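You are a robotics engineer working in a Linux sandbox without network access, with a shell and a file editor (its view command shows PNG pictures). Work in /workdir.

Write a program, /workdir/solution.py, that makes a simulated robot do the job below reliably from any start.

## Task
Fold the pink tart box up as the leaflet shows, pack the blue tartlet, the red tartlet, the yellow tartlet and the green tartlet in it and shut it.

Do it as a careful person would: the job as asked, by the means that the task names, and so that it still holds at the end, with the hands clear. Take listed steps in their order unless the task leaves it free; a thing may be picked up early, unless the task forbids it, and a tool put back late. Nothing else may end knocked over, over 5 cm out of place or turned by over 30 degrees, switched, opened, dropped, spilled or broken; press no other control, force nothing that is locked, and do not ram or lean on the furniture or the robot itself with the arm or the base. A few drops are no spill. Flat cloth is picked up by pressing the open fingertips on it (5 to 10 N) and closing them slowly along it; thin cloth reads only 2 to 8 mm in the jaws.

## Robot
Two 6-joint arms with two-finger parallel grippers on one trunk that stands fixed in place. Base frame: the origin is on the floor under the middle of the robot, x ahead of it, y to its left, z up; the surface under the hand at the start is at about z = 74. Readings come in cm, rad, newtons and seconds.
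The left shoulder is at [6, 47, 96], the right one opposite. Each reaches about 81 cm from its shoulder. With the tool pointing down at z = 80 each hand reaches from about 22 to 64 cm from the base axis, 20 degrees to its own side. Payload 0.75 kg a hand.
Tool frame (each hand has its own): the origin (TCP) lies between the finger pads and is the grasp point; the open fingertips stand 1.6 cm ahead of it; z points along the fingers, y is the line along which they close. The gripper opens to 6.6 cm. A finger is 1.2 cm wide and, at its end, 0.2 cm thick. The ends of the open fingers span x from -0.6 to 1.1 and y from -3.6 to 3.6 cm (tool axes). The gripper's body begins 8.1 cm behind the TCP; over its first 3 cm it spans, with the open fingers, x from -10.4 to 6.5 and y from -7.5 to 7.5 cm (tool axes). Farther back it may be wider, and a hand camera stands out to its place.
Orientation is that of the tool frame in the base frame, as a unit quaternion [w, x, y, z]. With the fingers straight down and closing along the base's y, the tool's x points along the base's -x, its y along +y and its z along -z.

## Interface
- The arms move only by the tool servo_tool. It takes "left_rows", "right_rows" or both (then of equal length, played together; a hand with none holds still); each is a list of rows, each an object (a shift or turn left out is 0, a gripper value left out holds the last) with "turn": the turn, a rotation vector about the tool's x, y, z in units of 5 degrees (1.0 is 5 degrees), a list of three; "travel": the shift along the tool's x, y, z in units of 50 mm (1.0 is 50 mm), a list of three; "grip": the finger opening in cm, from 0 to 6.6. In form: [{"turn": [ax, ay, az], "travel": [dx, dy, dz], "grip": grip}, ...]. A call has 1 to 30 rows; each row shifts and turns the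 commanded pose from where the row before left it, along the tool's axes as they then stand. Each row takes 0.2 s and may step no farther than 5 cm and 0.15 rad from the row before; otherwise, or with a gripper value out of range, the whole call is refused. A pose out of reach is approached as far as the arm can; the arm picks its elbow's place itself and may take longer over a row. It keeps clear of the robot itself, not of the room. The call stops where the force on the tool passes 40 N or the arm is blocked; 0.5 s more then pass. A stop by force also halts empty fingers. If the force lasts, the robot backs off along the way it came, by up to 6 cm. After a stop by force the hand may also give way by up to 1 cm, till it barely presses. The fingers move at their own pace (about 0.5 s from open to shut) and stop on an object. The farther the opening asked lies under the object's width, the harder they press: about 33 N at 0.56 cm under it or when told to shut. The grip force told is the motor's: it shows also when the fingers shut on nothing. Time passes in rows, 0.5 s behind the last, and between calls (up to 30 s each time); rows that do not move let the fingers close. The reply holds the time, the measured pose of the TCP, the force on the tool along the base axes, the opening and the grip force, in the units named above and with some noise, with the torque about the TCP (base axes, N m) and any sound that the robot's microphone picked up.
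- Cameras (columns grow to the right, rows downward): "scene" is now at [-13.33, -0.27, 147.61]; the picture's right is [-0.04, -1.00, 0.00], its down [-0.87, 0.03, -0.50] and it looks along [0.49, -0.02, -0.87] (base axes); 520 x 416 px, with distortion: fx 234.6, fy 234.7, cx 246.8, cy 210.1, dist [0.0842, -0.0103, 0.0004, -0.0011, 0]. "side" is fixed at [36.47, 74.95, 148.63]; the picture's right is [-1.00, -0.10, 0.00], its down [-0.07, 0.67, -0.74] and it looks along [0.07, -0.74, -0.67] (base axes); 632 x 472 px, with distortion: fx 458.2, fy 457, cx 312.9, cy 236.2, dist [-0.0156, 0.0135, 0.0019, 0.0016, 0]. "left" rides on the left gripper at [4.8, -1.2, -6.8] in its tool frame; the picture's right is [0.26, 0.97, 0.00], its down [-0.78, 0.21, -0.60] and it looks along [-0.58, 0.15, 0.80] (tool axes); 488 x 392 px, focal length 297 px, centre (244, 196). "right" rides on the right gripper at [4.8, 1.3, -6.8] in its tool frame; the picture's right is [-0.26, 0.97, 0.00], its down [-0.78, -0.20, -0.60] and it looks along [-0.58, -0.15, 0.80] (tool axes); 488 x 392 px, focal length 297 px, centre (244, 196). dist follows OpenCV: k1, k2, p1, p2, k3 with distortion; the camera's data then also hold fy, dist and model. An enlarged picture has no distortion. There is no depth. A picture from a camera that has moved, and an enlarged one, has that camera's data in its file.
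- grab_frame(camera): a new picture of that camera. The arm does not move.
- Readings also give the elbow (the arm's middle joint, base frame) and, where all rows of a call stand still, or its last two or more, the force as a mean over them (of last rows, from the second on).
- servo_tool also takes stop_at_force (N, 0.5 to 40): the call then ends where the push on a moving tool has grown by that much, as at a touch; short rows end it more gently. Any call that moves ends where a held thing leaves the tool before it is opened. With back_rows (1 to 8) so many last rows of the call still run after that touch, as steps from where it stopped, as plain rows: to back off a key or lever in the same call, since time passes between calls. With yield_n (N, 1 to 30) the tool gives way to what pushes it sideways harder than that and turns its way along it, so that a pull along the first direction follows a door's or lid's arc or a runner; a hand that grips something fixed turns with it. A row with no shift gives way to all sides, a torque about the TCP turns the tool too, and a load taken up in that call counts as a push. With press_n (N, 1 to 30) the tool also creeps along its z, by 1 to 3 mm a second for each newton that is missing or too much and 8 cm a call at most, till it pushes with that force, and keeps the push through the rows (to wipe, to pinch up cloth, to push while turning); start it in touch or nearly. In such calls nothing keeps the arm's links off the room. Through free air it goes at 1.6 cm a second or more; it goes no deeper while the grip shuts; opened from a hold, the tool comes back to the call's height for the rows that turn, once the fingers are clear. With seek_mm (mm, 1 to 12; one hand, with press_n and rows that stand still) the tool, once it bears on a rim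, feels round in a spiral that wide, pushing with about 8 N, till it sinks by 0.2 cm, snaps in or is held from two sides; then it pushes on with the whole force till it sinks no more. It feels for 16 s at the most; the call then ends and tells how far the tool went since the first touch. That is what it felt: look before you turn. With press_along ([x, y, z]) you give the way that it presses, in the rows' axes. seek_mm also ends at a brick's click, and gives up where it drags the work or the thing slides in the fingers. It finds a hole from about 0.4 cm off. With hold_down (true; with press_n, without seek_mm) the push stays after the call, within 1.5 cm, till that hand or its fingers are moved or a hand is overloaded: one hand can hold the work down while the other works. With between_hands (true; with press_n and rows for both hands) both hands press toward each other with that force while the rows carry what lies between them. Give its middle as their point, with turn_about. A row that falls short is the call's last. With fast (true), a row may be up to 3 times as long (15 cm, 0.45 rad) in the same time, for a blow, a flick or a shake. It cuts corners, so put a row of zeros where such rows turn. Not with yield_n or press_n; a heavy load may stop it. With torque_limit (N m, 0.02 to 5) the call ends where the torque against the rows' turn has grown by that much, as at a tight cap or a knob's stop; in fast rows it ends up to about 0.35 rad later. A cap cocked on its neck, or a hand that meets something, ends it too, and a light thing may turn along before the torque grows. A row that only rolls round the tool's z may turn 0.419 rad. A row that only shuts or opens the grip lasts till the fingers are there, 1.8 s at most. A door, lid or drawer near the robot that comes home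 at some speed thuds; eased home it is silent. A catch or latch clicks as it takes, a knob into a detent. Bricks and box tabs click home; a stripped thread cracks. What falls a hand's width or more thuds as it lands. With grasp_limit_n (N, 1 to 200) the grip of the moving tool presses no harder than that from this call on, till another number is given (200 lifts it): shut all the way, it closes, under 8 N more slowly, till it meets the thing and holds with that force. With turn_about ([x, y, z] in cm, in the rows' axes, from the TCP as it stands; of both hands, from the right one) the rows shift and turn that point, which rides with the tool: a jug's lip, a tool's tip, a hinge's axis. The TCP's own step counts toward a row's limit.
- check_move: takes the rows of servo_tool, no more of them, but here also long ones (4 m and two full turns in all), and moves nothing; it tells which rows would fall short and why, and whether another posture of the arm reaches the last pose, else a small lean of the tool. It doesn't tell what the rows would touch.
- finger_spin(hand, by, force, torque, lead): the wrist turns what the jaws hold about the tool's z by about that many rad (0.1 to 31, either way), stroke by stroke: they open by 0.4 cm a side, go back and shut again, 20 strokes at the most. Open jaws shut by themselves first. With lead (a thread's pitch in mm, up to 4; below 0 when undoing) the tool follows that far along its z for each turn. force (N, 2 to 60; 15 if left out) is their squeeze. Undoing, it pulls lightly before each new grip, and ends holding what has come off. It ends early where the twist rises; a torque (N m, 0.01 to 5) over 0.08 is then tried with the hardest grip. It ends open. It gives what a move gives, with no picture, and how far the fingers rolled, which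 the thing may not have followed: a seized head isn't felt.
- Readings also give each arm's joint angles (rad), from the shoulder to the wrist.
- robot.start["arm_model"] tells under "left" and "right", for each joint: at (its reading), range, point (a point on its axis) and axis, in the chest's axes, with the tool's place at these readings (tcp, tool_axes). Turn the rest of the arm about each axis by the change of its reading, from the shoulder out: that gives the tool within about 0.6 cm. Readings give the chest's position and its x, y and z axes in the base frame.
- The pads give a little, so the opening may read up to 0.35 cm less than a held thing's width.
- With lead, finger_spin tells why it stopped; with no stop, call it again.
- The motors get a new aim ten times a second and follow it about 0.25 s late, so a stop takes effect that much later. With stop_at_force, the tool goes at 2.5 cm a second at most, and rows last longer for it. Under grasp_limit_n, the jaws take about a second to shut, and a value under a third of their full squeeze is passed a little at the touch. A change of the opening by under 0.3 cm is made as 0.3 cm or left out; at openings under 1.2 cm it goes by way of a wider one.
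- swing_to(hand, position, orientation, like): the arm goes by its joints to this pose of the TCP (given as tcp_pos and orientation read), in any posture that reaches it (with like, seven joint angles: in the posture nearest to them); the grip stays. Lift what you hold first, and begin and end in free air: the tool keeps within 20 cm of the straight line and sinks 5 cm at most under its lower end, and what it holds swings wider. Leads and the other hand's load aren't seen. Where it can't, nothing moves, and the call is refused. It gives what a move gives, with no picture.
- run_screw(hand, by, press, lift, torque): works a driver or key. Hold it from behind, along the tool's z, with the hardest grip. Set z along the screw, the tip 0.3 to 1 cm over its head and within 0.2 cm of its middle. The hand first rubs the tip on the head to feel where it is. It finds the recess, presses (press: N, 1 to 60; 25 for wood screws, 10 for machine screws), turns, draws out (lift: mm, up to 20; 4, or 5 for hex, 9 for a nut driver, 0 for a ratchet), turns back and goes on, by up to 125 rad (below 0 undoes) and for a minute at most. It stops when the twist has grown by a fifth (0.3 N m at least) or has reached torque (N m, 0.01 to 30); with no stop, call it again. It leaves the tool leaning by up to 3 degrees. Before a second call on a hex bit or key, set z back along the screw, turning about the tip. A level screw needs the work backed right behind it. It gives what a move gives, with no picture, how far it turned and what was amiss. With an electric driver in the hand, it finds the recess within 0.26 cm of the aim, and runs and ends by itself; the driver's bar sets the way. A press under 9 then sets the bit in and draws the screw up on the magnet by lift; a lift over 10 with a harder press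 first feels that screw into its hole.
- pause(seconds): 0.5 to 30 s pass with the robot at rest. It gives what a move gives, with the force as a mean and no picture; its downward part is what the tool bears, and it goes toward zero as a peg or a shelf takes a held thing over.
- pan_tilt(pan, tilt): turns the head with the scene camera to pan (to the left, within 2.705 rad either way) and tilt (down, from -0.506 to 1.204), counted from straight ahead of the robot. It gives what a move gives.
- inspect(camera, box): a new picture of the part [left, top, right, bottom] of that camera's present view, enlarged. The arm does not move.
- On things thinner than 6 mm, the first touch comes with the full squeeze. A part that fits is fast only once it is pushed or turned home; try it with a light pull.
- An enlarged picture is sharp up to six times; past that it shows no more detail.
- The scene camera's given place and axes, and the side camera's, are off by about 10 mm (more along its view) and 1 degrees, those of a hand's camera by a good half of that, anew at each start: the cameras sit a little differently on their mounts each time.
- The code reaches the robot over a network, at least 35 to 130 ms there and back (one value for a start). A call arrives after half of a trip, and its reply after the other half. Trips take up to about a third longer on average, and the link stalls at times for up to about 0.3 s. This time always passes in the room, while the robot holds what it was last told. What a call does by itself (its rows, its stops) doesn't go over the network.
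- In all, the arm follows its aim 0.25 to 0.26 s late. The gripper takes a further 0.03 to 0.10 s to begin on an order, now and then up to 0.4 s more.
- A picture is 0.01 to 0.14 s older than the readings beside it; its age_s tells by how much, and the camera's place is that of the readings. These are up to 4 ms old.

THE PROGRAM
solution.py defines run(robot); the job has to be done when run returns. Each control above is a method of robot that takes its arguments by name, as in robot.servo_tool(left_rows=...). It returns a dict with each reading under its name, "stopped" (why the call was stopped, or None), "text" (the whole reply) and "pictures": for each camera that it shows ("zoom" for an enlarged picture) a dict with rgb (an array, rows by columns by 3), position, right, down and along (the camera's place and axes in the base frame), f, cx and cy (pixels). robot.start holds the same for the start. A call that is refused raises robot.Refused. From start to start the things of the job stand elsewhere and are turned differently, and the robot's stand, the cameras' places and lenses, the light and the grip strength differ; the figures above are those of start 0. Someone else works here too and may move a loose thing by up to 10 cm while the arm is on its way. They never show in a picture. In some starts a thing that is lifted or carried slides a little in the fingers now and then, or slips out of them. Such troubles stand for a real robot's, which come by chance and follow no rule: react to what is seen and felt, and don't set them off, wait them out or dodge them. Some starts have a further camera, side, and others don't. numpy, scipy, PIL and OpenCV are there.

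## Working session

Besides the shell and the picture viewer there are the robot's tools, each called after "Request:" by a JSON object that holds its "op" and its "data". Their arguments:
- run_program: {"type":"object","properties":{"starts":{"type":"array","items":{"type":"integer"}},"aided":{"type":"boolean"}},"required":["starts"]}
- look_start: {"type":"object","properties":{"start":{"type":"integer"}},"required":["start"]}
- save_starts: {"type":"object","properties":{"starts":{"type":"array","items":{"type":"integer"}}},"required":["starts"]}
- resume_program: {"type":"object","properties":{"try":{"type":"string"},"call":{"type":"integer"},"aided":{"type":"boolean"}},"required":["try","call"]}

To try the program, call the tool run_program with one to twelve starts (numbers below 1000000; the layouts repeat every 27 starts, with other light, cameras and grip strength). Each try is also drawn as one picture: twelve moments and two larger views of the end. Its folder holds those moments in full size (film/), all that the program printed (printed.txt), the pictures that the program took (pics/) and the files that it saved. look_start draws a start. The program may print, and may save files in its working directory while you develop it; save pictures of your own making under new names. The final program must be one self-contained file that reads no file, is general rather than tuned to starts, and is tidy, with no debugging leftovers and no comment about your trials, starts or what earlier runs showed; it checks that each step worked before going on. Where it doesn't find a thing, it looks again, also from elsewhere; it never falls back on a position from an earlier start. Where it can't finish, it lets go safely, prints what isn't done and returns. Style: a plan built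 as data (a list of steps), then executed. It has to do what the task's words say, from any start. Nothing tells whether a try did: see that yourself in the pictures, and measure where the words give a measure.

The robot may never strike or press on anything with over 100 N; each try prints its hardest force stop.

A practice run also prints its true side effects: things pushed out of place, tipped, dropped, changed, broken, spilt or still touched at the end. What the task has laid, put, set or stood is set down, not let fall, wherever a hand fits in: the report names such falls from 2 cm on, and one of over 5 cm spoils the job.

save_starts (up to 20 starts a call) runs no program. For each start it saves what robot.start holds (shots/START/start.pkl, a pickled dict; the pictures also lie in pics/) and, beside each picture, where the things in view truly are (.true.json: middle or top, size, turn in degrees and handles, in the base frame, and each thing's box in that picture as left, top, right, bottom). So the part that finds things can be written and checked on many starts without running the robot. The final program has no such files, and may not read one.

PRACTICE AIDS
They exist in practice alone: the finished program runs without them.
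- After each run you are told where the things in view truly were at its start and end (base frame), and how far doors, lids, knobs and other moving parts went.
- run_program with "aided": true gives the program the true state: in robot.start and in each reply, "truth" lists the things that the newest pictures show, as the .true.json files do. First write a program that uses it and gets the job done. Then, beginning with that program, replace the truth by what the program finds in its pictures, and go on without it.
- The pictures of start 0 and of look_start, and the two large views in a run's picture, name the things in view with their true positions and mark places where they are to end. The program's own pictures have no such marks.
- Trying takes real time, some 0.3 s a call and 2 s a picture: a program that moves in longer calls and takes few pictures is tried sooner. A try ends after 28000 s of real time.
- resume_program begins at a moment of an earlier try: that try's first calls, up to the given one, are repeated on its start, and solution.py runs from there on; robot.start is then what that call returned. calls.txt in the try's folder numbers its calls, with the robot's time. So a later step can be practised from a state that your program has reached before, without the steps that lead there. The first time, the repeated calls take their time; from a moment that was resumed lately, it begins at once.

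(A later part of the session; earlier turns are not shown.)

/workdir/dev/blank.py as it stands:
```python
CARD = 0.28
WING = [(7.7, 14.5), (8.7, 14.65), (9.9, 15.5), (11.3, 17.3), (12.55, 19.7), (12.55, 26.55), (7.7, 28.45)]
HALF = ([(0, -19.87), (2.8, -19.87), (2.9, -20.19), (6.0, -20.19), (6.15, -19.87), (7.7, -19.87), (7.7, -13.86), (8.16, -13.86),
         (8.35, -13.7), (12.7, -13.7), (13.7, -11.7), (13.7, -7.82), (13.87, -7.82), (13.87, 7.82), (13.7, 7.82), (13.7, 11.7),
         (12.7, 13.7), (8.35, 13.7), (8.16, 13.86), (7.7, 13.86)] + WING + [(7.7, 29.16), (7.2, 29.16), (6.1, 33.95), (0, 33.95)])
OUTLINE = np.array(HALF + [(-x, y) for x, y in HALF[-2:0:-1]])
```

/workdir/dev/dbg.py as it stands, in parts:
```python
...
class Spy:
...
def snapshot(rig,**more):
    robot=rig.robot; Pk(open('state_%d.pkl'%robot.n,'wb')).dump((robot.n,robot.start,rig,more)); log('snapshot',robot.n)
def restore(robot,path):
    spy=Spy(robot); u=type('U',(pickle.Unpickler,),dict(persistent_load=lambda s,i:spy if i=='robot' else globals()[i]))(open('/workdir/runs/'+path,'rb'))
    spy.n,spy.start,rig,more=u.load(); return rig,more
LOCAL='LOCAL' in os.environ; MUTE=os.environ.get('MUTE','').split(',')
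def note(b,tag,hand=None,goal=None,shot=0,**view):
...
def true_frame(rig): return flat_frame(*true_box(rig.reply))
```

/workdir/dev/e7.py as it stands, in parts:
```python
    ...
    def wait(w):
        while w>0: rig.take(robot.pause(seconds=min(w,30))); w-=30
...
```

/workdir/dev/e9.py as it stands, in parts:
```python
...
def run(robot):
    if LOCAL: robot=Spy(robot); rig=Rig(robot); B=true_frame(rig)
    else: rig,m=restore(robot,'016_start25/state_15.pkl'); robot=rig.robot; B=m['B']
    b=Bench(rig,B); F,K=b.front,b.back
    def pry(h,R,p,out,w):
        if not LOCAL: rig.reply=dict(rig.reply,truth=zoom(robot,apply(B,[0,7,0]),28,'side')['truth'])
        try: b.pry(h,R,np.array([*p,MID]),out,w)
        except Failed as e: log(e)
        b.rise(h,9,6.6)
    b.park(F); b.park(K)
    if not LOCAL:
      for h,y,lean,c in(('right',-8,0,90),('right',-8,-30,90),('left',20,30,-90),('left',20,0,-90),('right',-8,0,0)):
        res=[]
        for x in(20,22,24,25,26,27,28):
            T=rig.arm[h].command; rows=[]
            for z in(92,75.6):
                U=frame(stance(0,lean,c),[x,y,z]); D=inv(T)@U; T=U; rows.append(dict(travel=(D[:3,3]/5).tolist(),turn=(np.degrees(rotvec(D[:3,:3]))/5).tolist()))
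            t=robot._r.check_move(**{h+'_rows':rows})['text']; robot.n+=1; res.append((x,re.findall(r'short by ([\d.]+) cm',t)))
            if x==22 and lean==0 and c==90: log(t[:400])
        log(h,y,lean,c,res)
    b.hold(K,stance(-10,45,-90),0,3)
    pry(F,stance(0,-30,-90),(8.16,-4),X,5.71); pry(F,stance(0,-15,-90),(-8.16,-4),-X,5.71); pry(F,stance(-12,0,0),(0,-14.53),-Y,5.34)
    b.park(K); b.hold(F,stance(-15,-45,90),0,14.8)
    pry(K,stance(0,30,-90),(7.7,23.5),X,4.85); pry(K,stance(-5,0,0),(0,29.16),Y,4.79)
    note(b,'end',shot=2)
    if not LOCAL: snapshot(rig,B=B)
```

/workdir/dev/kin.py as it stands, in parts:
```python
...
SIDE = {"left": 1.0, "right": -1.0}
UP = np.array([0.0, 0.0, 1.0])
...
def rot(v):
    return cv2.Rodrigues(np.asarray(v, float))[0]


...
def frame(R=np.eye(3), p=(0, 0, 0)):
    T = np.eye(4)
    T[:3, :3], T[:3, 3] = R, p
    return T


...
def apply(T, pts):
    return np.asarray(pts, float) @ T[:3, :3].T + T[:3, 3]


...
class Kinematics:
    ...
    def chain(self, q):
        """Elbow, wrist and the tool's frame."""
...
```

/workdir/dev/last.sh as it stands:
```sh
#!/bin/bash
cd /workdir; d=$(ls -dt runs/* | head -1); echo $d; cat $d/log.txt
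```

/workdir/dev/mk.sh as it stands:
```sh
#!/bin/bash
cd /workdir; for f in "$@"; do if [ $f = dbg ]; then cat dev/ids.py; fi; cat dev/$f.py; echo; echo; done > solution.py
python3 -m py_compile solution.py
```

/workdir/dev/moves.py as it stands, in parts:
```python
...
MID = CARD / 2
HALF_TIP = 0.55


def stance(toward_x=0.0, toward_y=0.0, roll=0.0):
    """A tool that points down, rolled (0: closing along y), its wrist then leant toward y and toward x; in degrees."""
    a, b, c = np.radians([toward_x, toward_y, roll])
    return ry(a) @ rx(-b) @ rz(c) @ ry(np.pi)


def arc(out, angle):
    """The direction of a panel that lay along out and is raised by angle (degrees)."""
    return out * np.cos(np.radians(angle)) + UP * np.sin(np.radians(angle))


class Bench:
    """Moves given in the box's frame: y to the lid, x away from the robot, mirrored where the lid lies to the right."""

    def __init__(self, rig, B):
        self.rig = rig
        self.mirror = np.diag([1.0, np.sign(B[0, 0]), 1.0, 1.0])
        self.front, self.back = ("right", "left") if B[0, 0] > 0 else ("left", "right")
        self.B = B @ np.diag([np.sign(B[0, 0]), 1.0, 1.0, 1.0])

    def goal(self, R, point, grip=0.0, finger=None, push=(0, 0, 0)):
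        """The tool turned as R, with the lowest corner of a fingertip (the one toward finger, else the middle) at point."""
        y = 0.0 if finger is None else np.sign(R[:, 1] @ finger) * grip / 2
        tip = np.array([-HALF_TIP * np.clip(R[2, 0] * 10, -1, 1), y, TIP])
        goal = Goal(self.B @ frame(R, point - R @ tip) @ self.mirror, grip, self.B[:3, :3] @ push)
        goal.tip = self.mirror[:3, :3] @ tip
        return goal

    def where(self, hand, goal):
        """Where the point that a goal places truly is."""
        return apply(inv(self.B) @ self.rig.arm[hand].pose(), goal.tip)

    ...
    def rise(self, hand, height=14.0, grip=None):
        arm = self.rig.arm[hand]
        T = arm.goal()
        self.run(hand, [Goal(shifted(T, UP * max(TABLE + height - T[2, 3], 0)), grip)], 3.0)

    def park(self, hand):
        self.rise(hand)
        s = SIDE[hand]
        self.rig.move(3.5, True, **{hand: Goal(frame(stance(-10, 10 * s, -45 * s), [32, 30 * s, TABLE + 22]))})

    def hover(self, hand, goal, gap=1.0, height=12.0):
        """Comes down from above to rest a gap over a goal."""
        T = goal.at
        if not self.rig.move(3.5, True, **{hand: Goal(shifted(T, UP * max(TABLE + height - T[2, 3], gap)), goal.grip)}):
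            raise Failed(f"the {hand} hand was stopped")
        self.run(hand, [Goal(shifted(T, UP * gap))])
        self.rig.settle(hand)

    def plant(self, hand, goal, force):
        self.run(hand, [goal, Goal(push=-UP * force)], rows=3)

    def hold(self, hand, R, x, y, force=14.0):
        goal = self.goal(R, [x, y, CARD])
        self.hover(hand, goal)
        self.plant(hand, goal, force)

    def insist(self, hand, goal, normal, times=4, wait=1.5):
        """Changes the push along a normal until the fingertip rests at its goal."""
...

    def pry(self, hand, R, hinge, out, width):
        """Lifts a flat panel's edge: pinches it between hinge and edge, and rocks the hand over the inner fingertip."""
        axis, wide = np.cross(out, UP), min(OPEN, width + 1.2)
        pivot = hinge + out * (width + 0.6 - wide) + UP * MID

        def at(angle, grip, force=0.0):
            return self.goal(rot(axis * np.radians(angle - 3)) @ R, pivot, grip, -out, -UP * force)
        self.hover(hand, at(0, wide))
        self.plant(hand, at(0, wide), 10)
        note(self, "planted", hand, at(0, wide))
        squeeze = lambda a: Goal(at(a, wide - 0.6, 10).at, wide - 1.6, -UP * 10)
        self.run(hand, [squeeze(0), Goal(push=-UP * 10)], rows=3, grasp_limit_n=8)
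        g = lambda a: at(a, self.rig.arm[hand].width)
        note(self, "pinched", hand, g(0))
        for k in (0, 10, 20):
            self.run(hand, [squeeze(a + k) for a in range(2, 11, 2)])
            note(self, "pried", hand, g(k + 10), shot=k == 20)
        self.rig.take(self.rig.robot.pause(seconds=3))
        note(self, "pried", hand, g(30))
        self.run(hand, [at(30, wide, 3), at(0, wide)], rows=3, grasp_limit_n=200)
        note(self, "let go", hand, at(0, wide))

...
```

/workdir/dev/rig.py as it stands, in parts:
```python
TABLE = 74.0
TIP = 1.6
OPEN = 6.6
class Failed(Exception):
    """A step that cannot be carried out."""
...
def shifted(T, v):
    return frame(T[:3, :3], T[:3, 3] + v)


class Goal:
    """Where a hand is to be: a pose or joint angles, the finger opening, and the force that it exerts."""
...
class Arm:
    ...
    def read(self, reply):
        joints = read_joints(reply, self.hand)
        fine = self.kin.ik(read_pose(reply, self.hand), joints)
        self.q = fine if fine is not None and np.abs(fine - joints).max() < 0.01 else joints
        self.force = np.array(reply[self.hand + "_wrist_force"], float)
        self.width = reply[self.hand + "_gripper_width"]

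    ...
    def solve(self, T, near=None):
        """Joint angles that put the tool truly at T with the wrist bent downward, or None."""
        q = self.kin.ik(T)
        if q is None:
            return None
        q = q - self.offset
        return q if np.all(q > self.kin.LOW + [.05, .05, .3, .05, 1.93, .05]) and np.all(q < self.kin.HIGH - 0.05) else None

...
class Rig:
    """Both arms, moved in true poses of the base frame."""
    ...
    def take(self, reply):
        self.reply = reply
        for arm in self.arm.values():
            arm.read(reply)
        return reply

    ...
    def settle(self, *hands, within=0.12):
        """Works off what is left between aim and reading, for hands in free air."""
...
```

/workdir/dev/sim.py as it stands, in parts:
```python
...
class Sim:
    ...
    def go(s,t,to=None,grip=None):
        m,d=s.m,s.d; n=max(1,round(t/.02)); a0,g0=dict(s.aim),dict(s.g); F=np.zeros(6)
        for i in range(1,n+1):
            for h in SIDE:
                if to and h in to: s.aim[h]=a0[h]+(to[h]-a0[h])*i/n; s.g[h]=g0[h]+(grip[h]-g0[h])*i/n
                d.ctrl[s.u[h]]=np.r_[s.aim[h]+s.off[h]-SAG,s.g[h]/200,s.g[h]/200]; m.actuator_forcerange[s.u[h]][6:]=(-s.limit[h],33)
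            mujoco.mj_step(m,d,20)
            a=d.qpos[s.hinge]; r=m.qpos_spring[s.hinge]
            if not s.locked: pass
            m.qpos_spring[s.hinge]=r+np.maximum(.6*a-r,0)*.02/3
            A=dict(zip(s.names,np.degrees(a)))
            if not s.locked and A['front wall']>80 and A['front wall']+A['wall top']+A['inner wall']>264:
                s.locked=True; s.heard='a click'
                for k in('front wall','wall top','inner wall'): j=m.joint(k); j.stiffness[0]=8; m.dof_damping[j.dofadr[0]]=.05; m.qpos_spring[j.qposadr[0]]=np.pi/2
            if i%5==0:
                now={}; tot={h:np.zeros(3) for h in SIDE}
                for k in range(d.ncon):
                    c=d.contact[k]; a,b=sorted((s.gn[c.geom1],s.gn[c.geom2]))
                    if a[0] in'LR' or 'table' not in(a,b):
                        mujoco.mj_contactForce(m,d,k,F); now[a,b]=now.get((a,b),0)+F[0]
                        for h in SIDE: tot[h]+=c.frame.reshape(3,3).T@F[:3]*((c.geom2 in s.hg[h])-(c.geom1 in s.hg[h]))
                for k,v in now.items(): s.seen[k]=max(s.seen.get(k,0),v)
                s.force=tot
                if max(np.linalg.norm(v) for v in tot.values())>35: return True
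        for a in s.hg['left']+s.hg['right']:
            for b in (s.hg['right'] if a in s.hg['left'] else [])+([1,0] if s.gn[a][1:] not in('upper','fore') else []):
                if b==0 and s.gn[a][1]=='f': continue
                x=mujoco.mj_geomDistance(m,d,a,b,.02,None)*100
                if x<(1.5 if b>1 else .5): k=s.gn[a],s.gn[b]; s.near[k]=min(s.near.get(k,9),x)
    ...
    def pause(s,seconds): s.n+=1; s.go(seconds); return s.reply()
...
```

```bash
cd /workdir && sed -i 's/pry(K,stance(0,30,-90),(7.7/pry(K,stance(0,0,90),(7.7/' dev/e9.py && dev/mk.sh kin blank rig calib moves dbg e9 && NOEW=1 MUTE=insist,planted,pried,pinched python3 dev/sim.py 25 2>&1 | tail -4
```

```text
the left arm does not reach [44. 18. 77.]
#60 let go at 0.2,28.7,0.34 e 0.2,0.2,0.1 g5.99/0 | lf=15 rlw=5 box=37.0,-5.7,5 | Lfm-box:14 Rfp-lid:16 Lfm-table:11 Lfp-lid:13 Lfm-rlw:10 Lfp-rlw:8 Lfp-table:13 Lfm-lid:13 Lfp-lf:12 Lfm-lf:10
#61 end  |  | Rfp-lid:14
== sim 25 time 126 calls 61 pics 0 real 15
```

```bash
cd /workdir && python3 - <<'E'
s=open('dev/moves.py').read()
s=s.replace('''class Bench:''','''def hand_balls(arm, q, grip):
    """Middles and radii of balls that enclose a hand and its forearm."""
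    elbow, wrist, T = arm.kin.chain(q + arm.offset)
    balls = ([(0, y, -8.4, 2.2) for y in (-6, -3, 0, 3, 6)] + [(x, 0, -12.6, 3.1) for x in (-10.5, -7, -3.5)]
             + [(5, -1.2 * SIDE[arm.hand], -8, 1.9), (0, 0, -12, 4), (0, 0, -17, 4.2)]
             + [(0, s * (grip / 2 + y), z, r) for s in (-1, 1) for y, z, r in ((1.6, -5, 2.2), (0.8, -1.8, 1.4))])
    balls = np.array(balls, float)
    fore = wrist + np.linspace(0, 1, 7)[:, None] * (elbow - wrist)
    return np.r_[apply(T, balls[:, :3]), fore], np.r_[balls[:, 3], np.full(7, 4.2)]


class Bench:''')
s=s.replace('''    def where(self''','''    def leeway(self, hand, goals):
        """How well a path keeps off joint limits, the table, the robot's stand and the other hand; 1 or more is good."""
        arm, other = self.rig.arm[hand], self.rig.arm["left" if hand == "right" else "right"]
        there, size = hand_balls(other, other.aim, other.grip)
        worst = []
        for goal in goals:
            q = arm.solve(goal.at)
            if q is None:
                return -9.0
            here, radii = hand_balls(arm, q, goal.grip)
            worst.append([(q[4] - 0.1) / 0.25, (q[2] - 0.4) / 0.45, (3.0 - abs(q[3])) / 0.2, (3.0 - abs(q[5])) / 0.15,
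                          (np.linalg.norm(here[:, None] - there, axis=2) - radii[:, None] - size).min() / 1.5,
                          (here[:11, 2] - radii[:11]).min() - TABLE,
                          (np.maximum(here[:, 0] - STAND[0], here[:, 2] - STAND[1]) - radii).min() / 0.5])
        self.why = np.min(worst, 0).round(1)
        return np.min(worst)

    def choose(self, hand, path, options):
        """The first of some options whose path has enough leeway, else the one with the most."""
        scores = [min(self.leeway(hand, path(option)), 1.0) for option in options]
        best = options[int(np.argmax(scores))]
        self.leeway(hand, path(best)); note(self, "choose %s %s" % (best, self.why))
        if max(scores) < 0:
            raise Failed(f"the {hand} hand has no room")
        return best

    def where(self''')
s=s.replace("HALF_TIP = 0.55","HALF_TIP = 0.55\nSTAND = (19.0, 82.0)")
s=s.replace('''    def pry(self, hand, R, hinge, out, width):''','''    def pry(self, hand, stances, hinge, out, width):''')
s=s.replace('''        def at(angle, grip, force=0.0):
            return self.goal(rot(axis * np.radians(angle - 3)) @ R, pivot, grip, -out, -UP * force)
''','''        def rocked(how, angle, grip, force=0.0):
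            return self.goal(rot(axis * np.radians(angle - 3)) @ stance(*how), pivot, grip, -out, -UP * force)
        at = partial(rocked, self.choose(hand, lambda how: [rocked(how, a, wide) for a in (0, 15, 30)], stances))
''')
s="from functools import partial\n"+s
open('dev/moves.py','w').write(s)
s=open('dev/e9.py').read()
a=s.index("    pry(F,stance(0,-30"); b=s.index("    note(b,'end'")
s=s[:a]+'''    AX=[(0,y,c) for y in(0,10,-10,20,-20,30,-30,40,-40) for c in(90,-90)]; AY=[(x,0,c) for x in(0,-10,10,-20,20,-30) for c in(0,180)]
    pry(F,AX,(8.16,-4),X,5.71); pry(F,AX,(-8.16,-4),-X,5.71); pry(F,AY,(0,-14.53),-Y,5.34)
    b.park(K); b.hold(F,stance(-15,-45,90),0,14.8)
    pry(K,AX,(7.7,23.5),X,4.85); pry(K,AX,(-7.7,23.5),-X,4.85); pry(K,AY,(0,29.16),Y,4.79)
'''+s[b:]
open('dev/e9.py','w').write(s)
E
dev/mk.sh kin blank rig calib moves dbg e9 && NOEW=1 MUTE=insist,planted,pried,pinched python3 dev/sim.py 25 2>&1 | tail -14
```

```text
#7 choose (0, -10, -90) [ 1.3  1.3 12.9  2.8  3.9  5.7 26. ]  | box=37.1,-6.0,5 | Lfm-box:16
#18 let go at 8.0,-4.1,0.35 e 0.1,-0.1,0.1 g6.60/0 | rs=14 | Lfm-box:15 Rfp-table:11 Rfm-rs:10 Rfp-rs:11 Rfm-box:4
#19 choose (0, 0, -90) [ 2.4  2.5 13.3  2.6  1.3  5.8 -0.8]  |  | Lfm-box:14
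the right hand has no room
#20 choose (0, 0, 0) [ 2.3  2.6 13.1 13.8  3.8  5.8 24.2]  |  | Lfm-box:14
#29 let go at 0.1,-14.1,0.34 e 0.1,-0.2,0.1 g6.55/0 | iw=14 | Lfm-box:14 Rfm-table:21 Rfp-iw:12 Rfm-iw:9 Rfp-wt:3
#35 choose (0, 0, -90) [ 1.7  2.3 11.2 14.1  1.2  5.6 23.7]  | box=37.0,-5.8,5 | Lfm-box:14 Rfp-lid:15
#46 let go at 7.2,23.6,0.33 e 0.1,0.1,0.0 g6.05/0 | rlw=15 | Rfp-lid:15 Lfp-table:11 Lfm-lid:11 Lfp-rlw:10 Lfm-rlw:8 !Lmount~Rrail:0.0 !Lmount~Rbody:1.4 !Lmount~Rmount:0.0
#47 choose (0, -20, 90) [ 3.7  2.6 14.   0.6 -1.3  5.3 -2. ]  |  | Rfp-lid:14
the left hand has no room
#48 choose (0, 0, 0) [ 1.8  3.  13.5 12.7  2.2  5.6 17.1]  |  | Rfp-lid:14
#57 let go at 0.1,28.7,0.31 e 0.1,0.2,0.0 g6.00/0 | lf=15 | Rfp-lid:15 Lfp-table:24 Lfm-lid:13 Lfp-lf:12 Lfm-lf:10
#58 end  |  | Rfp-lid:14
== sim 25 time 114 calls 58 pics 0 real 15
```

```bash
cd /workdir && sed -i 's/STAND = (19.0, 82.0)/STAND = (17.5, 82.0)/; s/\.min() \/ 1\.5,/.min() \/ 2.5,/' dev/moves.py && sed -i 's/b.hold(F,stance(-15,-45,90),0,14.8)/b.hold(F,stance(-10,-50,90),0,14.8)/' dev/e9.py && dev/mk.sh kin blank rig calib moves dbg e9 && NOEW=1 MUTE=insist,planted,pried,pinched,let python3 dev/sim.py 25 2>&1 | tail -14
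```

```text
#7 choose (0, -10, -90) [ 1.3  1.3 12.9  2.8  2.3  5.7 29. ]  | box=37.1,-6.0,5 | Lfm-box:16
#19 choose (0, -40, 90) [1.6 3.5 5.3 2.1 1.5 2.6 1.5]  | rs=14 | Lfm-box:15 Rfp-table:11 Rfm-rs:10 Rfp-rs:11 Rfm-box:4
   #20 servo_tool ['STOP force']
the right hand was stopped
#21 choose (0, 0, 0) [ 2.3  2.6 13.1 13.8  2.4  5.8 26.9]  | box=36.5,-6.6,5 | Lfm-box:34 Lmount-Rfp:12 !Lmount~Rcam:1.2 !Lmount~Rfp:-0.0
#36 choose (0, 40, 90) [ 1.5  3.1  3.6 12.7  4.3  1.5 24.9]  | iw=15 box=36.5,-6.5,5 | Lfm-box:2 Rfm-table:21 Rfp-wt:13 Rfm-iw:13 Rfp-iw:9 Rfp-lid:15 !Lmount~Rfp:0.0
   #42 servo_tool ['STOP force']
the left hand was stopped
#43 choose (0, 0, 90) [ 1.9  3.2 12.9  1.5  2.1  5.6 -0.8]  |  | Rfp-lid:15 Lmount-blue:35
the left hand has no room
#44 choose (0, 0, 0) [ 1.8  3.  13.5 12.7  1.6  5.6 20.1]  |  | Rfp-lid:2
#56 end  | lf=14 | Rfp-lid:2 Lfp-table:13 Lfm-lf:12 Lfp-lf:4 Lfm-lid:1
== sim 25 time 111 calls 56 pics 0 real 16
```

Request:
{"op": "resume_program", "data": {"try": "016_start25", "call": 15, "aided": true}}

```text
start 25: the program ran to its end; ended at 189 s after 123 calls; force stops 0; side effects: tartbox back is still touched; tartbox lid is still touched; picture: runs/025_start25/film.png
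truly, at the start (base frame, cm): pink tart box middle [37.1, -6.0, 74.1], turned 5.0 degrees; blue tartlet middle [40.7, 36.2, 75.4], turned -72.0 degrees; pink tart box inside top [37.1, -5.8, 74.3], turned 5.0 degrees; red tartlet middle [49.4, 30.6, 75.4], turned 43.0 degrees; yellow tartlet middle [31.8, -40.3, 75.4], turned 9.0 degrees; green tartlet middle [42.1, -41.3, 75.4], turned -137.0 degrees; pink tart box back wall middle [36.1, 5.0, 74.1], turned to -0.0 degrees (shut 90.0, open 0.0); pink tart box lid middle [35.2, 15.5, 74.1], turned to 0.0 degrees (shut 90.0, open 0.0); pink tart box left back ear middle [25.2, 3.8, 74.1], turned to 0.0 degrees (shut 90.0, open 0.0); pink tart box right back ear middle [47.1, 5.7, 74.1], turned to 0.0 degrees (shut 90.0, open 0.0); pink tart box left lid wing middle [25.3, 15.0, 74.1], turned to 0.0 degrees (shut 90.0, open 0.0); pink tart box right lid wing middle [45.1, 16.7, 74.1], turned to 0.0 degrees (shut 90.0, open 0.0); pink tart box left side middle [26.1, -6.9, 74.1], turned to -0.0 degrees (shut 90.0, open 0.0); pink tart box left front ear middle [27.1, -17.6, 74.1], turned to -0.0 degrees (shut 90.0, open 0.0); pink tart box front wall middle [38.0, -17.0, 74.1], turned to -0.0 degrees (shut 90.0, open 0.0); pink tart box wall top middle [38.3, -20.1, 74.1], turned to -0.0 degrees (shut 90.0, open 0.0)
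truly, at the end (base frame, cm): pink tart box middle [37.1, -5.2, 74.2], turned 7.0 degrees; blue tartlet middle [40.7, 36.2, 75.4], turned -72.0 degrees; pink tart box inside top [37.1, -5.0, 74.3], turned 7.0 degrees; red tartlet middle [49.4, 30.6, 75.4], turned 43.0 degrees; yellow tartlet middle [31.8, -40.3, 75.4], turned 9.0 degrees; green tartlet middle [42.1, -41.3, 75.4], turned -137.0 degrees; pink tart box back wall middle [35.9, 5.8, 74.1], turned to -0.1 degrees (shut 90.0, open 0.0); pink tart box lid middle [34.7, 16.2, 74.1], turned to 0.2 degrees (shut 90.0, open 0.0); pink tart box lid flap middle [33.6, 26.2, 74.2], turned to -0.1 degrees (shut 90.0, open 0.0); pink tart box right back ear middle [46.8, 6.7, 74.7], turned to 0.0 degrees (shut 90.0, open 0.0); pink tart box left back ear middle [25.1, 4.3, 74.7], turned to 0.1 degrees (shut 90.0, open 0.0); pink tart box right lid wing middle [44.5, 17.7, 74.6], turned to 11.6 degrees (shut 90.0, open 0.0); pink tart box left lid wing middle [24.8, 15.4, 74.2], turned to 0.3 degrees (shut 90.0, open 0.0); pink tart box right side middle [48.0, -3.9, 74.7], turned to 10.4 degrees (shut 90.0, open 0.0); pink tart box left side middle [26.3, -6.4, 74.7], turned to 11.7 degrees (shut 90.0, open 0.0); pink tart box front wall middle [38.4, -16.1, 74.2], turned to 0.1 degrees (shut 90.0, open 0.0)
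truly, parts that move: pink tart box back wall turns from 90 (shut) to 0 (open) degrees: -0 at the start, -0.1 to 0.1 on the way, -0.1 at the end; pink tart box lid turns from 90 (shut) to 0 (open) degrees: 0 at the start, -0.1 to 0.4 on the way, 0.2 at the end; pink tart box left back ear turns from 90 (shut) to 0 (open) degrees: 0 at the start, 0 to 0.1 on the way, 0.1 at the end; pink tart box right back ear turns from 90 (shut) to 0 (open) degrees: 0 at the start, 0 to 0.1 on the way, 0 at the end; pink tart box left lid wing turns from 90 (shut) to 0 (open) degrees: 0 at the start, 0 to 0.3 on the way, 0.3 at the end; pink tart box right lid wing turns from 90 (shut) to 0 (open) degrees: 0 at the start, 0 to 30 on the way, 11.6 at the end; pink tart box left side turns from 90 (shut) to 0 (open) degrees: -0 at the start, -0 to 32.9 on the way, 11.7 at the end; pink tart box left front ear turns from 90 (shut) to 0 (open) degrees: -0 at the start, -0 to -0 on the way, -0 at the end
```

```bash
cd /workdir && dev/last.sh | grep -v choose
```

```text
runs/025_start25
right hand would fall short: row 2 (row 2: the arm would meet the robot's body; short by 6.6 cm and 0.0 rad; no clear posture reaches the last pose from here; it does with the tool turned by [-0.367, 0.367, 0.0] rad about the base axes)
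right -8 0 90 [(20, ['9.1']), (22, ['6.6']), (24, []), (25, []), (26, []), (27, []), (28, [])]
right -8 -30 90 [(20, ['9.3']), (22, ['7.2']), (24, ['2.0']), (25, []), (26, []), (27, []), (28, [])]
left 20 30 -90 [(20, ['9.5']), (22, ['7.4']), (24, ['2.2']), (25, ['1.5']), (26, []), (27, []), (28, [])]
left 20 0 -90 [(20, ['9.2']), (22, ['6.8']), (24, []), (25, []), (26, []), (27, []), (28, [])]
right -8 0 0 [(20, ['2.9']), (22, ['0.4']), (24, []), (25, []), (26, []), (27, []), (28, [])]
#67 planted at 7.8,-4.2,-0.01 e -0.1,-0.2,-0.3 g6.59/0 |  
#68 pinched at 8.2,-4.3,-0.09 e 0.3,-0.3,-0.4 g5.50/4 |  
#69 pried at 8.1,-4.4,-0.04 e 0.3,-0.4,-0.3 g5.38/6 | rs=9 box=37.0,-6.1,4 
#70 pried at 8.0,-4.6,0.04 e 0.1,-0.6,-0.2 g5.34/5 | rs=18 box=36.9,-6.1,4 
#71 pried at 8.0,-4.6,0.10 e 0.1,-0.6,-0.2 g5.34/5 | rs=28 box=36.8,-6.2,4 
#72 pried at 7.9,-4.6,0.11 e 0.1,-0.6,-0.2 g5.34/6 | box=36.8,-6.2,3 
#73 let go at 8.0,-4.0,0.30 e 0.1,-0.0,0.0 g6.59/0 | rs=10 
#81 planted at -8.0,-4.1,0.04 e -0.2,-0.1,-0.2 g6.59/0 |  
#82 pinched at -8.1,-4.1,0.04 e -0.2,-0.1,-0.2 g6.11/7 |  
#83 pried at -8.1,-4.1,0.05 e -0.2,-0.1,-0.2 g6.08/6 | ls=11 
#84 pried at -8.1,-4.1,0.05 e -0.3,-0.1,-0.2 g6.02/9 | ls=22 
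#85 pried at -8.1,-4.2,0.05 e -0.3,-0.2,-0.2 g5.95/6 | ls=33 
#86 pried at -8.1,-4.1,0.06 e -0.3,-0.1,-0.2 g5.95/6 | box=36.8,-6.1,3 
#87 let go at -7.6,-4.0,0.33 e 0.2,0.0,0.0 g6.59/0 | ls=11 
#95 planted at -0.1,-14.1,0.03 e -0.1,-0.1,-0.3 g6.59/0 |  
#96 pinched at -0.1,-14.1,0.01 e -0.1,-0.2,-0.3 g6.05/7 |  
#97 pried at -0.1,-14.1,0.02 e -0.1,-0.2,-0.3 g6.02/5 | iw=5 wt=5 
#98 pried at -0.1,-14.1,0.04 e -0.1,-0.2,-0.2 g5.95/9 | iw=11 wt=10 
#99 pried at -0.1,-14.1,0.07 e -0.1,-0.2,-0.2 g5.92/8 | iw=17 wt=15 
#100 pried at -0.1,-14.1,0.07 e -0.1,-0.2,-0.2 g5.92/8 | iw=18 
#101 let go at 0.1,-13.9,0.31 e 0.1,0.1,0.0 g6.50/0 | iw=4 wt=0 
#114 planted at 7.0,23.5,0.00 e -0.1,-0.0,-0.3 g6.02/0 |  
#115 pinched at 7.5,23.6,0.01 e 0.4,0.1,-0.3 g5.15/5 | rlw=1 box=36.6,-5.3,4 
#116 pried at 7.8,23.9,0.09 e 0.7,0.4,-0.2 g4.61/6 | rlw=11 box=36.9,-5.2,5 
#117 pried at 7.8,24.1,0.12 e 0.7,0.6,-0.2 g4.54/5 | rlw=20 box=37.0,-5.2,6 
#118 pried at 7.7,24.3,0.17 e 0.6,0.8,-0.1 g4.54/5 | rlw=30 box=37.1,-5.2,6 
#119 pried at 7.6,24.3,0.18 e 0.5,0.8,-0.1 g4.54/4 |  
#120 let go at 6.9,23.2,0.43 e -0.2,-0.3,0.2 g6.08/0 | rlw=12 box=37.1,-5.2,7 
the left hand has no room
#130 planted at 0.2,28.5,0.52 e 0.2,-0.1,0.2 g6.08/0 | box=37.1,-5.2,6 
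#131 pinched at 0.2,29.6,0.33 e 0.2,1.0,0.1 g4.90/5 | box=37.1,-5.2,7 
#132 pried at 0.2,29.6,0.18 e 0.2,1.0,-0.1 g4.45/0 |  
#133 pried at 0.1,29.6,0.20 e 0.1,1.0,-0.1 g4.42/0 |  
#134 pried at 0.1,29.6,0.18 e 0.1,1.0,-0.1 g4.38/0 |  
#135 pried at 0.1,29.6,0.18 e 0.1,1.0,-0.1 g4.35/0 |  
#136 let go at -0.0,28.6,0.45 e -0.0,0.1,0.2 g6.05/1 |  
#138 end  |  
snapshot 138
```

```bash
cd /workdir
python3 - <<'E'
s=open('dev/sim.py').read()
s=s.replace("np.maximum(.6*a-r,0)","np.maximum(.66*(a-.21)-r,0)")
open('dev/sim.py','w').write(s)
s=open('dev/moves.py').read()
s=s[:s.index("    def pry(")]
s=s.replace("STAND = (17.5, 82.0)","STAND = (17.5, 86.0)").replace(".min() / 2.5,",".min() / 1.5,").replace("(here[:11, 2] - radii[:11]).min() - TABLE,","((here[:11, 2] - radii[:11]).min() - TABLE) / 2.5,")
a=s.index("    def goal("); b=s.index("    def leeway")
s=s[:a]+'''    def goal(self, R, point, grip=0.0, finger=None, push=(0, 0, 0), corner=-UP):
        """The tool turned as R with a fingertip's corner at point; finger and corner are the ways in which they lie."""
        y = 0.0 if finger is None else np.sign(R[:, 1] @ finger) * grip / 2
        tip = np.array([HALF_TIP * np.clip(R[:, 0] @ corner * 5, -1, 1), y, TIP])
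        goal = Goal(self.B @ frame(R, point - R @ tip) @ self.mirror, grip, self.B[:3, :3] @ push)
        goal.tip = self.mirror[:3, :3] @ tip
        return goal

'''+s[b:]
s=s.replace("HALF_TIP = 0.55","HALF_TIP = 0.45")
s+='''    def wait(self, seconds):
        self.rig.take(self.rig.robot.pause(seconds=seconds))

    def prying(self, how, hinge, out, width, angle, shut=0.0, push=(0, 0, 0)):
        """The hand astride a flat panel, rocked by an angle over the fingertip at the hinge."""
        R = rot(np.cross(out, UP) * np.radians(angle - 3)) @ stance(*how)
        return self.goal(R, hinge - out * 0.1 + UP * MID, width + 0.7 - shut, -out, push)

    def pry(self, hand, how, hinge, out, width, angle=36):
        """Lifts a flat panel's edge: pinches it between hinge and edge, and rocks the hand over the inner fingertip."""
        at = partial(self.prying, how, hinge, out, width)
        self.hover(hand, at(0))
        self.plant(hand, at(0), 7)
        note(self, "planted", hand, at(0))

        def squeeze(a, push):
            goal = at(a, 0.6, push)
            goal.grip = width - 1.8
            return goal
        self.run(hand, [squeeze(0, -UP * 7 - out * 4), squeeze(1, -UP * 7 - out * 4), squeeze(2, -UP * 9 - out * 2)], rows=4, grasp_limit_n=8)
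        g = lambda a: at(a, width + 0.7 - self.rig.arm[hand].width)
        note(self, "pinched", hand, g(2))
        self.run(hand, [squeeze(a, -UP * 10) for a in range(4, angle + 1, 2)])
        self.wait(4)
        note(self, "pried", hand, g(angle))
        self.run(hand, [at(angle, 0, -UP * 3), at(2)], rows=3, grasp_limit_n=200)
        note(self, "let go", hand, at(2))

    def sweeping(self, how, hinge, out, width, angle, force=0.0):
        """The outer fingertip behind a panel that is raised by an angle."""
        along, normal = arc(out, angle), arc(out, angle + 90)
        if angle < 90:
            point = hinge + along * (width - min((90 - angle) / 45, 1)) - UP * 1.3 + out * MID
        else:
            point = hinge + along * (width - 1.3) - normal * MID
        point[2] = max(point[2], 0.4)
        return self.goal(stance(*how), point, width + 0.7, out, normal * force * min(angle / 90, 1))

    def crease(self, hand, stances, hinge, out, width, angle, force):
        """Pries a flat panel up, takes it round its hinge, and holds it overbent till the crease has set."""
        hinge = np.array([*hinge, MID])
        how = self.choose(hand, lambda how: [self.prying(how, hinge, out, width, a) for a in (0, 18, 36)]
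                          + [self.sweeping(how, hinge, out, width, a) for a in (45, 90, angle)], stances)
        self.pry(hand, how, hinge, out, width)
        at = partial(self.sweeping, how, hinge, out, width, force=force)
        self.run(hand, [at(15)], 0.5)
        self.run(hand, [at(a) for a in np.arange(21, 90, 7.0)])
        note(self, "up", hand, at(84))
        self.run(hand, [at(a) for a in np.linspace(90, angle, 9)])
        self.insist(hand, at(angle), arc(out, angle + 90))
        note(self, "set", hand, at(angle), shot=1)
        self.run(hand, [at(a, force=0) for a in np.linspace(angle, 100, 5)] + [self.goal(stance(*how), hinge + out * 1.5 + UP * (width - 0.5), width + 0.7, out)])
        self.rise(hand)
        note(self, "free")

    def tuck(self, hand, stances, s, e, angle=150):
        """Turns an ear in with the outer finger, then pinches it against its side till the crease has set."""
        root, outward = np.array([s * 8.16, e * 7.82, 1.8]), s * X

        def along(a):
            return e * Y * np.cos(np.radians(a)) - outward * np.sin(np.radians(a))

        def turn(how, a, gap=0.0):
            return self.goal(stance(*how), root + along(a) * 4.3 - along(a + 90) * (MID + gap), 4.5, outward, along(a + 90) * a / 60, -e * Y)

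        def pinch(how, a, gap=0.0):
            point = root + along(a) * 4.3 - along(a + 90) * (MID + gap)
            grip = min(OPEN, (root - point) @ outward + MID + max(135 - a, 0) / 25)
            return self.goal(stance(*how), point, grip, -outward, corner=-e * Y)
        how = self.choose(hand, lambda how: [turn(how, 0, 1.2), turn(how, 95), pinch(how, 45, 1.5), pinch(how, 90), pinch(how, angle)], stances)
        self.hover(hand, turn(how, 0, 1.2), 0.0, settle=False)
        self.run(hand, [turn(how, a) for a in range(0, 101, 10)])
        self.wait(3)
        note(self, "turned", hand, turn(how, 100), shot=1)
        self.run(hand, [turn(how, a) for a in range(80, 39, -20)] + [turn(how, 35, 0.5)])
        self.rise(hand, 9.5)
        self.hover(hand, pinch(how, 35, 1.5), 0.0, 9.5)
        note(self, "again", hand, pinch(how, 35, 1.5))
        self.run(hand, [pinch(how, a) for a in np.linspace(45, angle, 15)])
        self.wait(9)
        note(self, "nipped", hand, pinch(how, angle), shot=1)
        self.run(hand, [pinch(how, a) for a in np.linspace(angle, 90, 5)] + [pinch(how, 85, 1.0)])
        self.rise(hand)
        note(self, "free")

    def roll(self, hand, holder, stances):
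        """Raises the front wall, rolls the inner wall over the ears, and pinches it home."""
        hinge = np.array([0, -14.53, MID])
        how = self.choose(hand, lambda how: [self.prying(how, hinge, -Y, 5.34, a) for a in (0, 18, 36)], stances)
        self.pry(hand, how, hinge, -Y, 5.34)
        self.rise(hand, 4.5)

        def at(wall, bend, lean=38.0, grip=0.0, gap=0.0):
            root = np.array([0, -8.16, MID]) + arc(-Y, wall) * 5.7 + arc(-Y, wall + bend / 2) * 0.67
            total, face = wall + bend, 115 - lean
            point = root + arc(-Y, total) * 5.34 - arc(-Y, min(total, face) if total < face else total) * 1.4 * (total >= face) - arc(-Y, face) * 1.4 * (total < face)
            point = point - arc(-Y, total + 90) * MID - Y * (gap + 0.2 * (total < 180))
            point[2] = max(point[2], 0.3)
            return self.goal(stance(0, -lean, how[2]), point, grip, Y)

        def pinch(bend, slack):
            lean = 35 * (180 - bend) / 90
            y = -7.49 + 3.94 * np.sin(np.radians(bend)) + MID
            return at(90, bend, lean, min(OPEN, (y + 8.3) / np.cos(np.radians(lean)) + slack))
        first = at(0, 15, gap=1.5)
        self.run(hand, [Goal(shifted(first.at, UP * 3), 0.0), first], 1.0)
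        self.rig.settle(hand)
        note(self, "behind", hand, first, shot=1, az=180, el=10)
        self.run(hand, [at(a, 22 + a * 0.45) for a in range(0, 46, 5)], 0.5)
        note(self, "half", hand, at(45, 42), shot=1, az=180, el=10)
        self.run(hand, [at(a, 22 + a * 0.45, grip=OPEN * (a - 45) / 45) for a in range(50, 91, 5)], 0.8)
        note(self, "wall", hand, at(90, 62.5, grip=OPEN), shot=1, az=180, el=10)
        self.run(hand, [at(90, b, 35, OPEN) for b in (70, 80, 90)] + [pinch(100, 0.3)], 0.8)
        note(self, "level", hand, pinch(100, 0.3), shot=1, az=180, el=10)
        self.park(holder)
        self.run(hand, [pinch(b, 0.0) for b in range(110, 151, 10)], rows=2)
        note(self, "down", hand, pinch(150, 0), shot=1, az=180, el=10)
        self.run(hand, [pinch(160, 0), pinch(170, 0), pinch(180, -0.5)], rows=3)
        self.wait(1)
        note(self, "home", hand, pinch(180, -0.5), shot=1, az=180, el=10)
        self.run(hand, [Goal(grip=3.0)], rows=2)
        self.rise(hand)
        note(self, "free")
'''
s=s.replace("def hover(self, hand, goal, gap=1.0, height=12.0):","def hover(self, hand, goal, gap=1.0, height=12.0, settle=True):").replace("""        self.run(hand, [Goal(shifted(T, UP * gap))])
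        self.rig.settle(hand)""","""        self.run(hand, [Goal(shifted(T, UP * gap))])
        if settle:
            self.rig.settle(hand)""")
open('dev/moves.py','w').write(s)
E
cat > dev/e9.py <<'E'
def run(robot):
    if LOCAL: robot=Spy(robot); rig=Rig(robot); B=true_frame(rig)
    else: rig,m=restore(robot,'016_start25/state_15.pkl'); robot=rig.robot; B=m['B']
    b=Bench(rig,B); F,K=b.front,b.back
    def mark(tag):
        note(b,tag,shot=2)
        if not LOCAL: snapshot(rig,B=b.B)
    lean=lambda e,ys:[(0,e*y,e*90) for y in ys]
    b.park(F); b.park(K); b.hold(K,stance(-10,45,-90),0,4.5); mark('held')
    for s in(1,-1): b.crease(F,lean(-1,(12,20,5,25,0)),(s*8.16,-3.5),s*X,5.71,149,4.0)
    mark('sides')
    for s in(1,-1): b.tuck(F,lean(-1,(24,20)),s,-1)
    mark('front ears')
    b.park(F); b.park(K); b.hold(F,stance(0,-20,-90),0,-1.5)
    for s in(1,-1): b.tuck(K,lean(1,(24,20)),s,1)
    mark('back ears')
    b.park(K); b.park(F); b.hold(K,stance(0,22,90),0,2)
    b.roll(F,K,[(x,0,0) for x in(0,-10,10)])
    mark('tray')
E
dev/mk.sh kin blank rig calib moves dbg e9 && NOEW=1 MUTE=insist,planted,pried,pinched,let,up python3 dev/sim.py 25 2>&1 | tail -44
```

```text
#7 held  | box=37.1,-6.0,5 | Lfm-box:16
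#7 choose (0, -12, -90) [ 0.8  1.3 11.2  0.5  3.4  1.9 21.2]  |  | 
#26 set at 4.3,-3.4,2.49 e -0.2,0.1,-0.0 g6.44/1 | rs=150 box=37.0,-6.1,5 | Lfm-box:16 Rfp-table:9 Rfm-rs:11 Rfp-rs:12 Rfm-box:6
#28 free  | rs=88 | Lfm-box:16 Rfp-rs:4
#28 choose (0, -25, -90) [0.7 3.  9.9 8.  3.1 1.7 0.7]  |  | 
#44 set at -4.3,-3.2,2.53 e 0.1,0.3,-0.0 g6.43/1 | lbe=-81 ls=150 box=37.1,-6.0,5 | Lfm-box:18 Rfm-table:11 Rfp-ls:14 Rfm-ls:23 Rfp-box:3 Lrail-lbe:9 !Rrail~platform:-0.8 !Rfm~platform:0.0
#46 free  | lbe=-3 ls=85 | Lrail-lbe:4 Lfm-box:19 Rfm-ls:5
#46 sides  |  | 
#46 choose (0, -24, -90) [ 2.1  2.4 11.8  8.4  7.1  2.9 26. ]  |  | 
#50 turned at 4.0,-7.3,1.83 e 0.1,-0.1,0.0 g4.50/0 | rfe=100 rs=89 | Lfm-box:15 Rfp-rfe:2
#54 again at 7.0,-12.3,1.80 e 0.0,-0.1,-0.0 g5.26/0 | rfe=45 rs=88 | Lfm-box:15 Rfp-rfe:1
#56 nipped at 6.0,-4.8,1.68 e 0.1,-0.7,-0.1 g2.42/0 | rfe=146 rs=87 | Lfm-box:15 Rfm-rfe:3 Rfp-rs:5
#58 free  | rfe=87 rs=88 | Lfm-box:15 Rfm-rfe:2
#58 choose (0, -24, -90) [ 1.3  3.4 10.1  9.1  4.9  2.9  7.6]  |  | 
#62 turned at -4.0,-7.1,1.83 e -0.1,0.1,0.0 g4.50/0 | lbe=-10 lfe=103 ls=88 | Lrail-lbe:1 Lfm-box:15 Rfm-lfe:2
#66 again at -7.0,-12.3,1.80 e -0.0,-0.0,0.0 g5.26/0 | lbe=-3 lfe=46 ls=85 | Lrail-lbe:1 Lfm-box:15 Rfm-lfe:1
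#68 nipped at -5.8,-4.8,1.50 e 0.0,-0.6,-0.3 g2.44/1 | lbe=-11 lfe=145 ls=89 box=37.2,-6.0,5 | Lrail-lbe:1 Lfm-box:15 Rfp-lfe:3 Rfm-ls:8
#70 free  | lbe=-3 lfe=87 ls=85 | Lfm-box:15 Rfp-lfe:2 Rfm-ls:2
#70 front ears  |  | 
#77 choose (0, 24, 90) [ 1.9  1.7 12.5  5.   2.3  2.9 22.9]  | lbe=0 ls=88 box=37.0,-5.6,5 | Lfm-box:15 Rfp-box:8 Rfm-box:7
#81 turned at 4.3,7.6,1.72 e 0.4,0.4,-0.1 g4.50/0 | rbe=103 rs=91 | Rfp-box:8 Rfm-box:7 Lfm-rbe:5
#87 again at 7.1,12.2,1.83 e 0.0,-0.0,0.0 g5.26/0 | rbe=47 rs=88 | Lfm-rbe:2 Rfp-box:9 Rfm-box:12
#89 nipped at 5.9,4.6,1.60 e -0.0,0.4,-0.2 g2.42/0 | rbe=151 rs=87 box=37.0,-5.7,5 | Rfp-box:8 Rfm-box:12 Lfp-rbe:2
#91 free  | rbe=90 rs=88 | Lfp-rbe:1 Rfp-box:8 Rfm-box:12
#91 choose (0, 20, 90) [ 1.2  2.5 13.   3.1  1.8  3.3  2. ]  |  | 
#95 turned at -4.2,7.6,1.58 e -0.3,0.4,-0.2 g4.50/0 | lbe=109 ls=93 | Rfp-box:11 Rfm-box:10 Lfp-lbe:5
#99 again at -7.1,12.3,1.80 e -0.0,-0.0,-0.0 g5.26/0 | lbe=50 ls=88 | Lfp-lbe:3 Rfp-box:10 Rfm-box:7
#101 nipped at -6.0,4.8,1.43 e -0.1,0.6,-0.4 g2.44/1 | lbe=148 ls=92 | Rfp-box:10 Rfm-box:7 Lfm-lbe:2 Lfp-ls:2 !Lrail~platform:0.0
#103 free  | lbe=89 ls=88 | Lfp-ls:2 Lfm-lbe:1 Rfp-box:9 Rfm-box:7
#103 back ears  |  | 
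#110 choose (0, 0, 0) [ 2.3  2.5 12.9 13.6  2.4  1.9 21.7]  | box=36.9,-5.7,5 | Rfp-box:9 Rfm-box:7 Lfp-box:6 Lfm-box:9
#119 behind at -0.0,-21.1,0.31 e -0.0,0.0,0.0 g0.00/0 | iw=6 | Lfp-box:7 Lfm-box:9 Rfm-table:20 Rfp-iw:16 Rfm-iw:14
#121 half at 0.0,-13.0,8.72 e 0.0,-0.0,0.0 g0.00/0 |  | Lfp-box:8 Lfm-box:10 Rfp-iw:3
#122 wall at 0.0,-4.6,8.36 e 0.0,-0.0,0.0 g6.60/0 |  | Lfp-box:6 Lfm-box:9
#123 level at 0.0,-3.8,5.73 e 0.0,-0.0,0.0 g5.94/0 |  | Lfp-box:6 Lfm-box:9
#126 down at 0.0,-5.5,2.67 e 0.0,-0.0,-0.0 g2.98/0 | box=36.8,-5.6,5 | Lfp-box:3 Lfm-box:6
#128 home at 0.0,-7.4,1.90 e 0.0,-0.0,-0.0 g0.45/0 |  | 
#130 free  |  | 
#130 tray  |  | 
== sim 25 time 312 calls 130 pics 0 real 47
```

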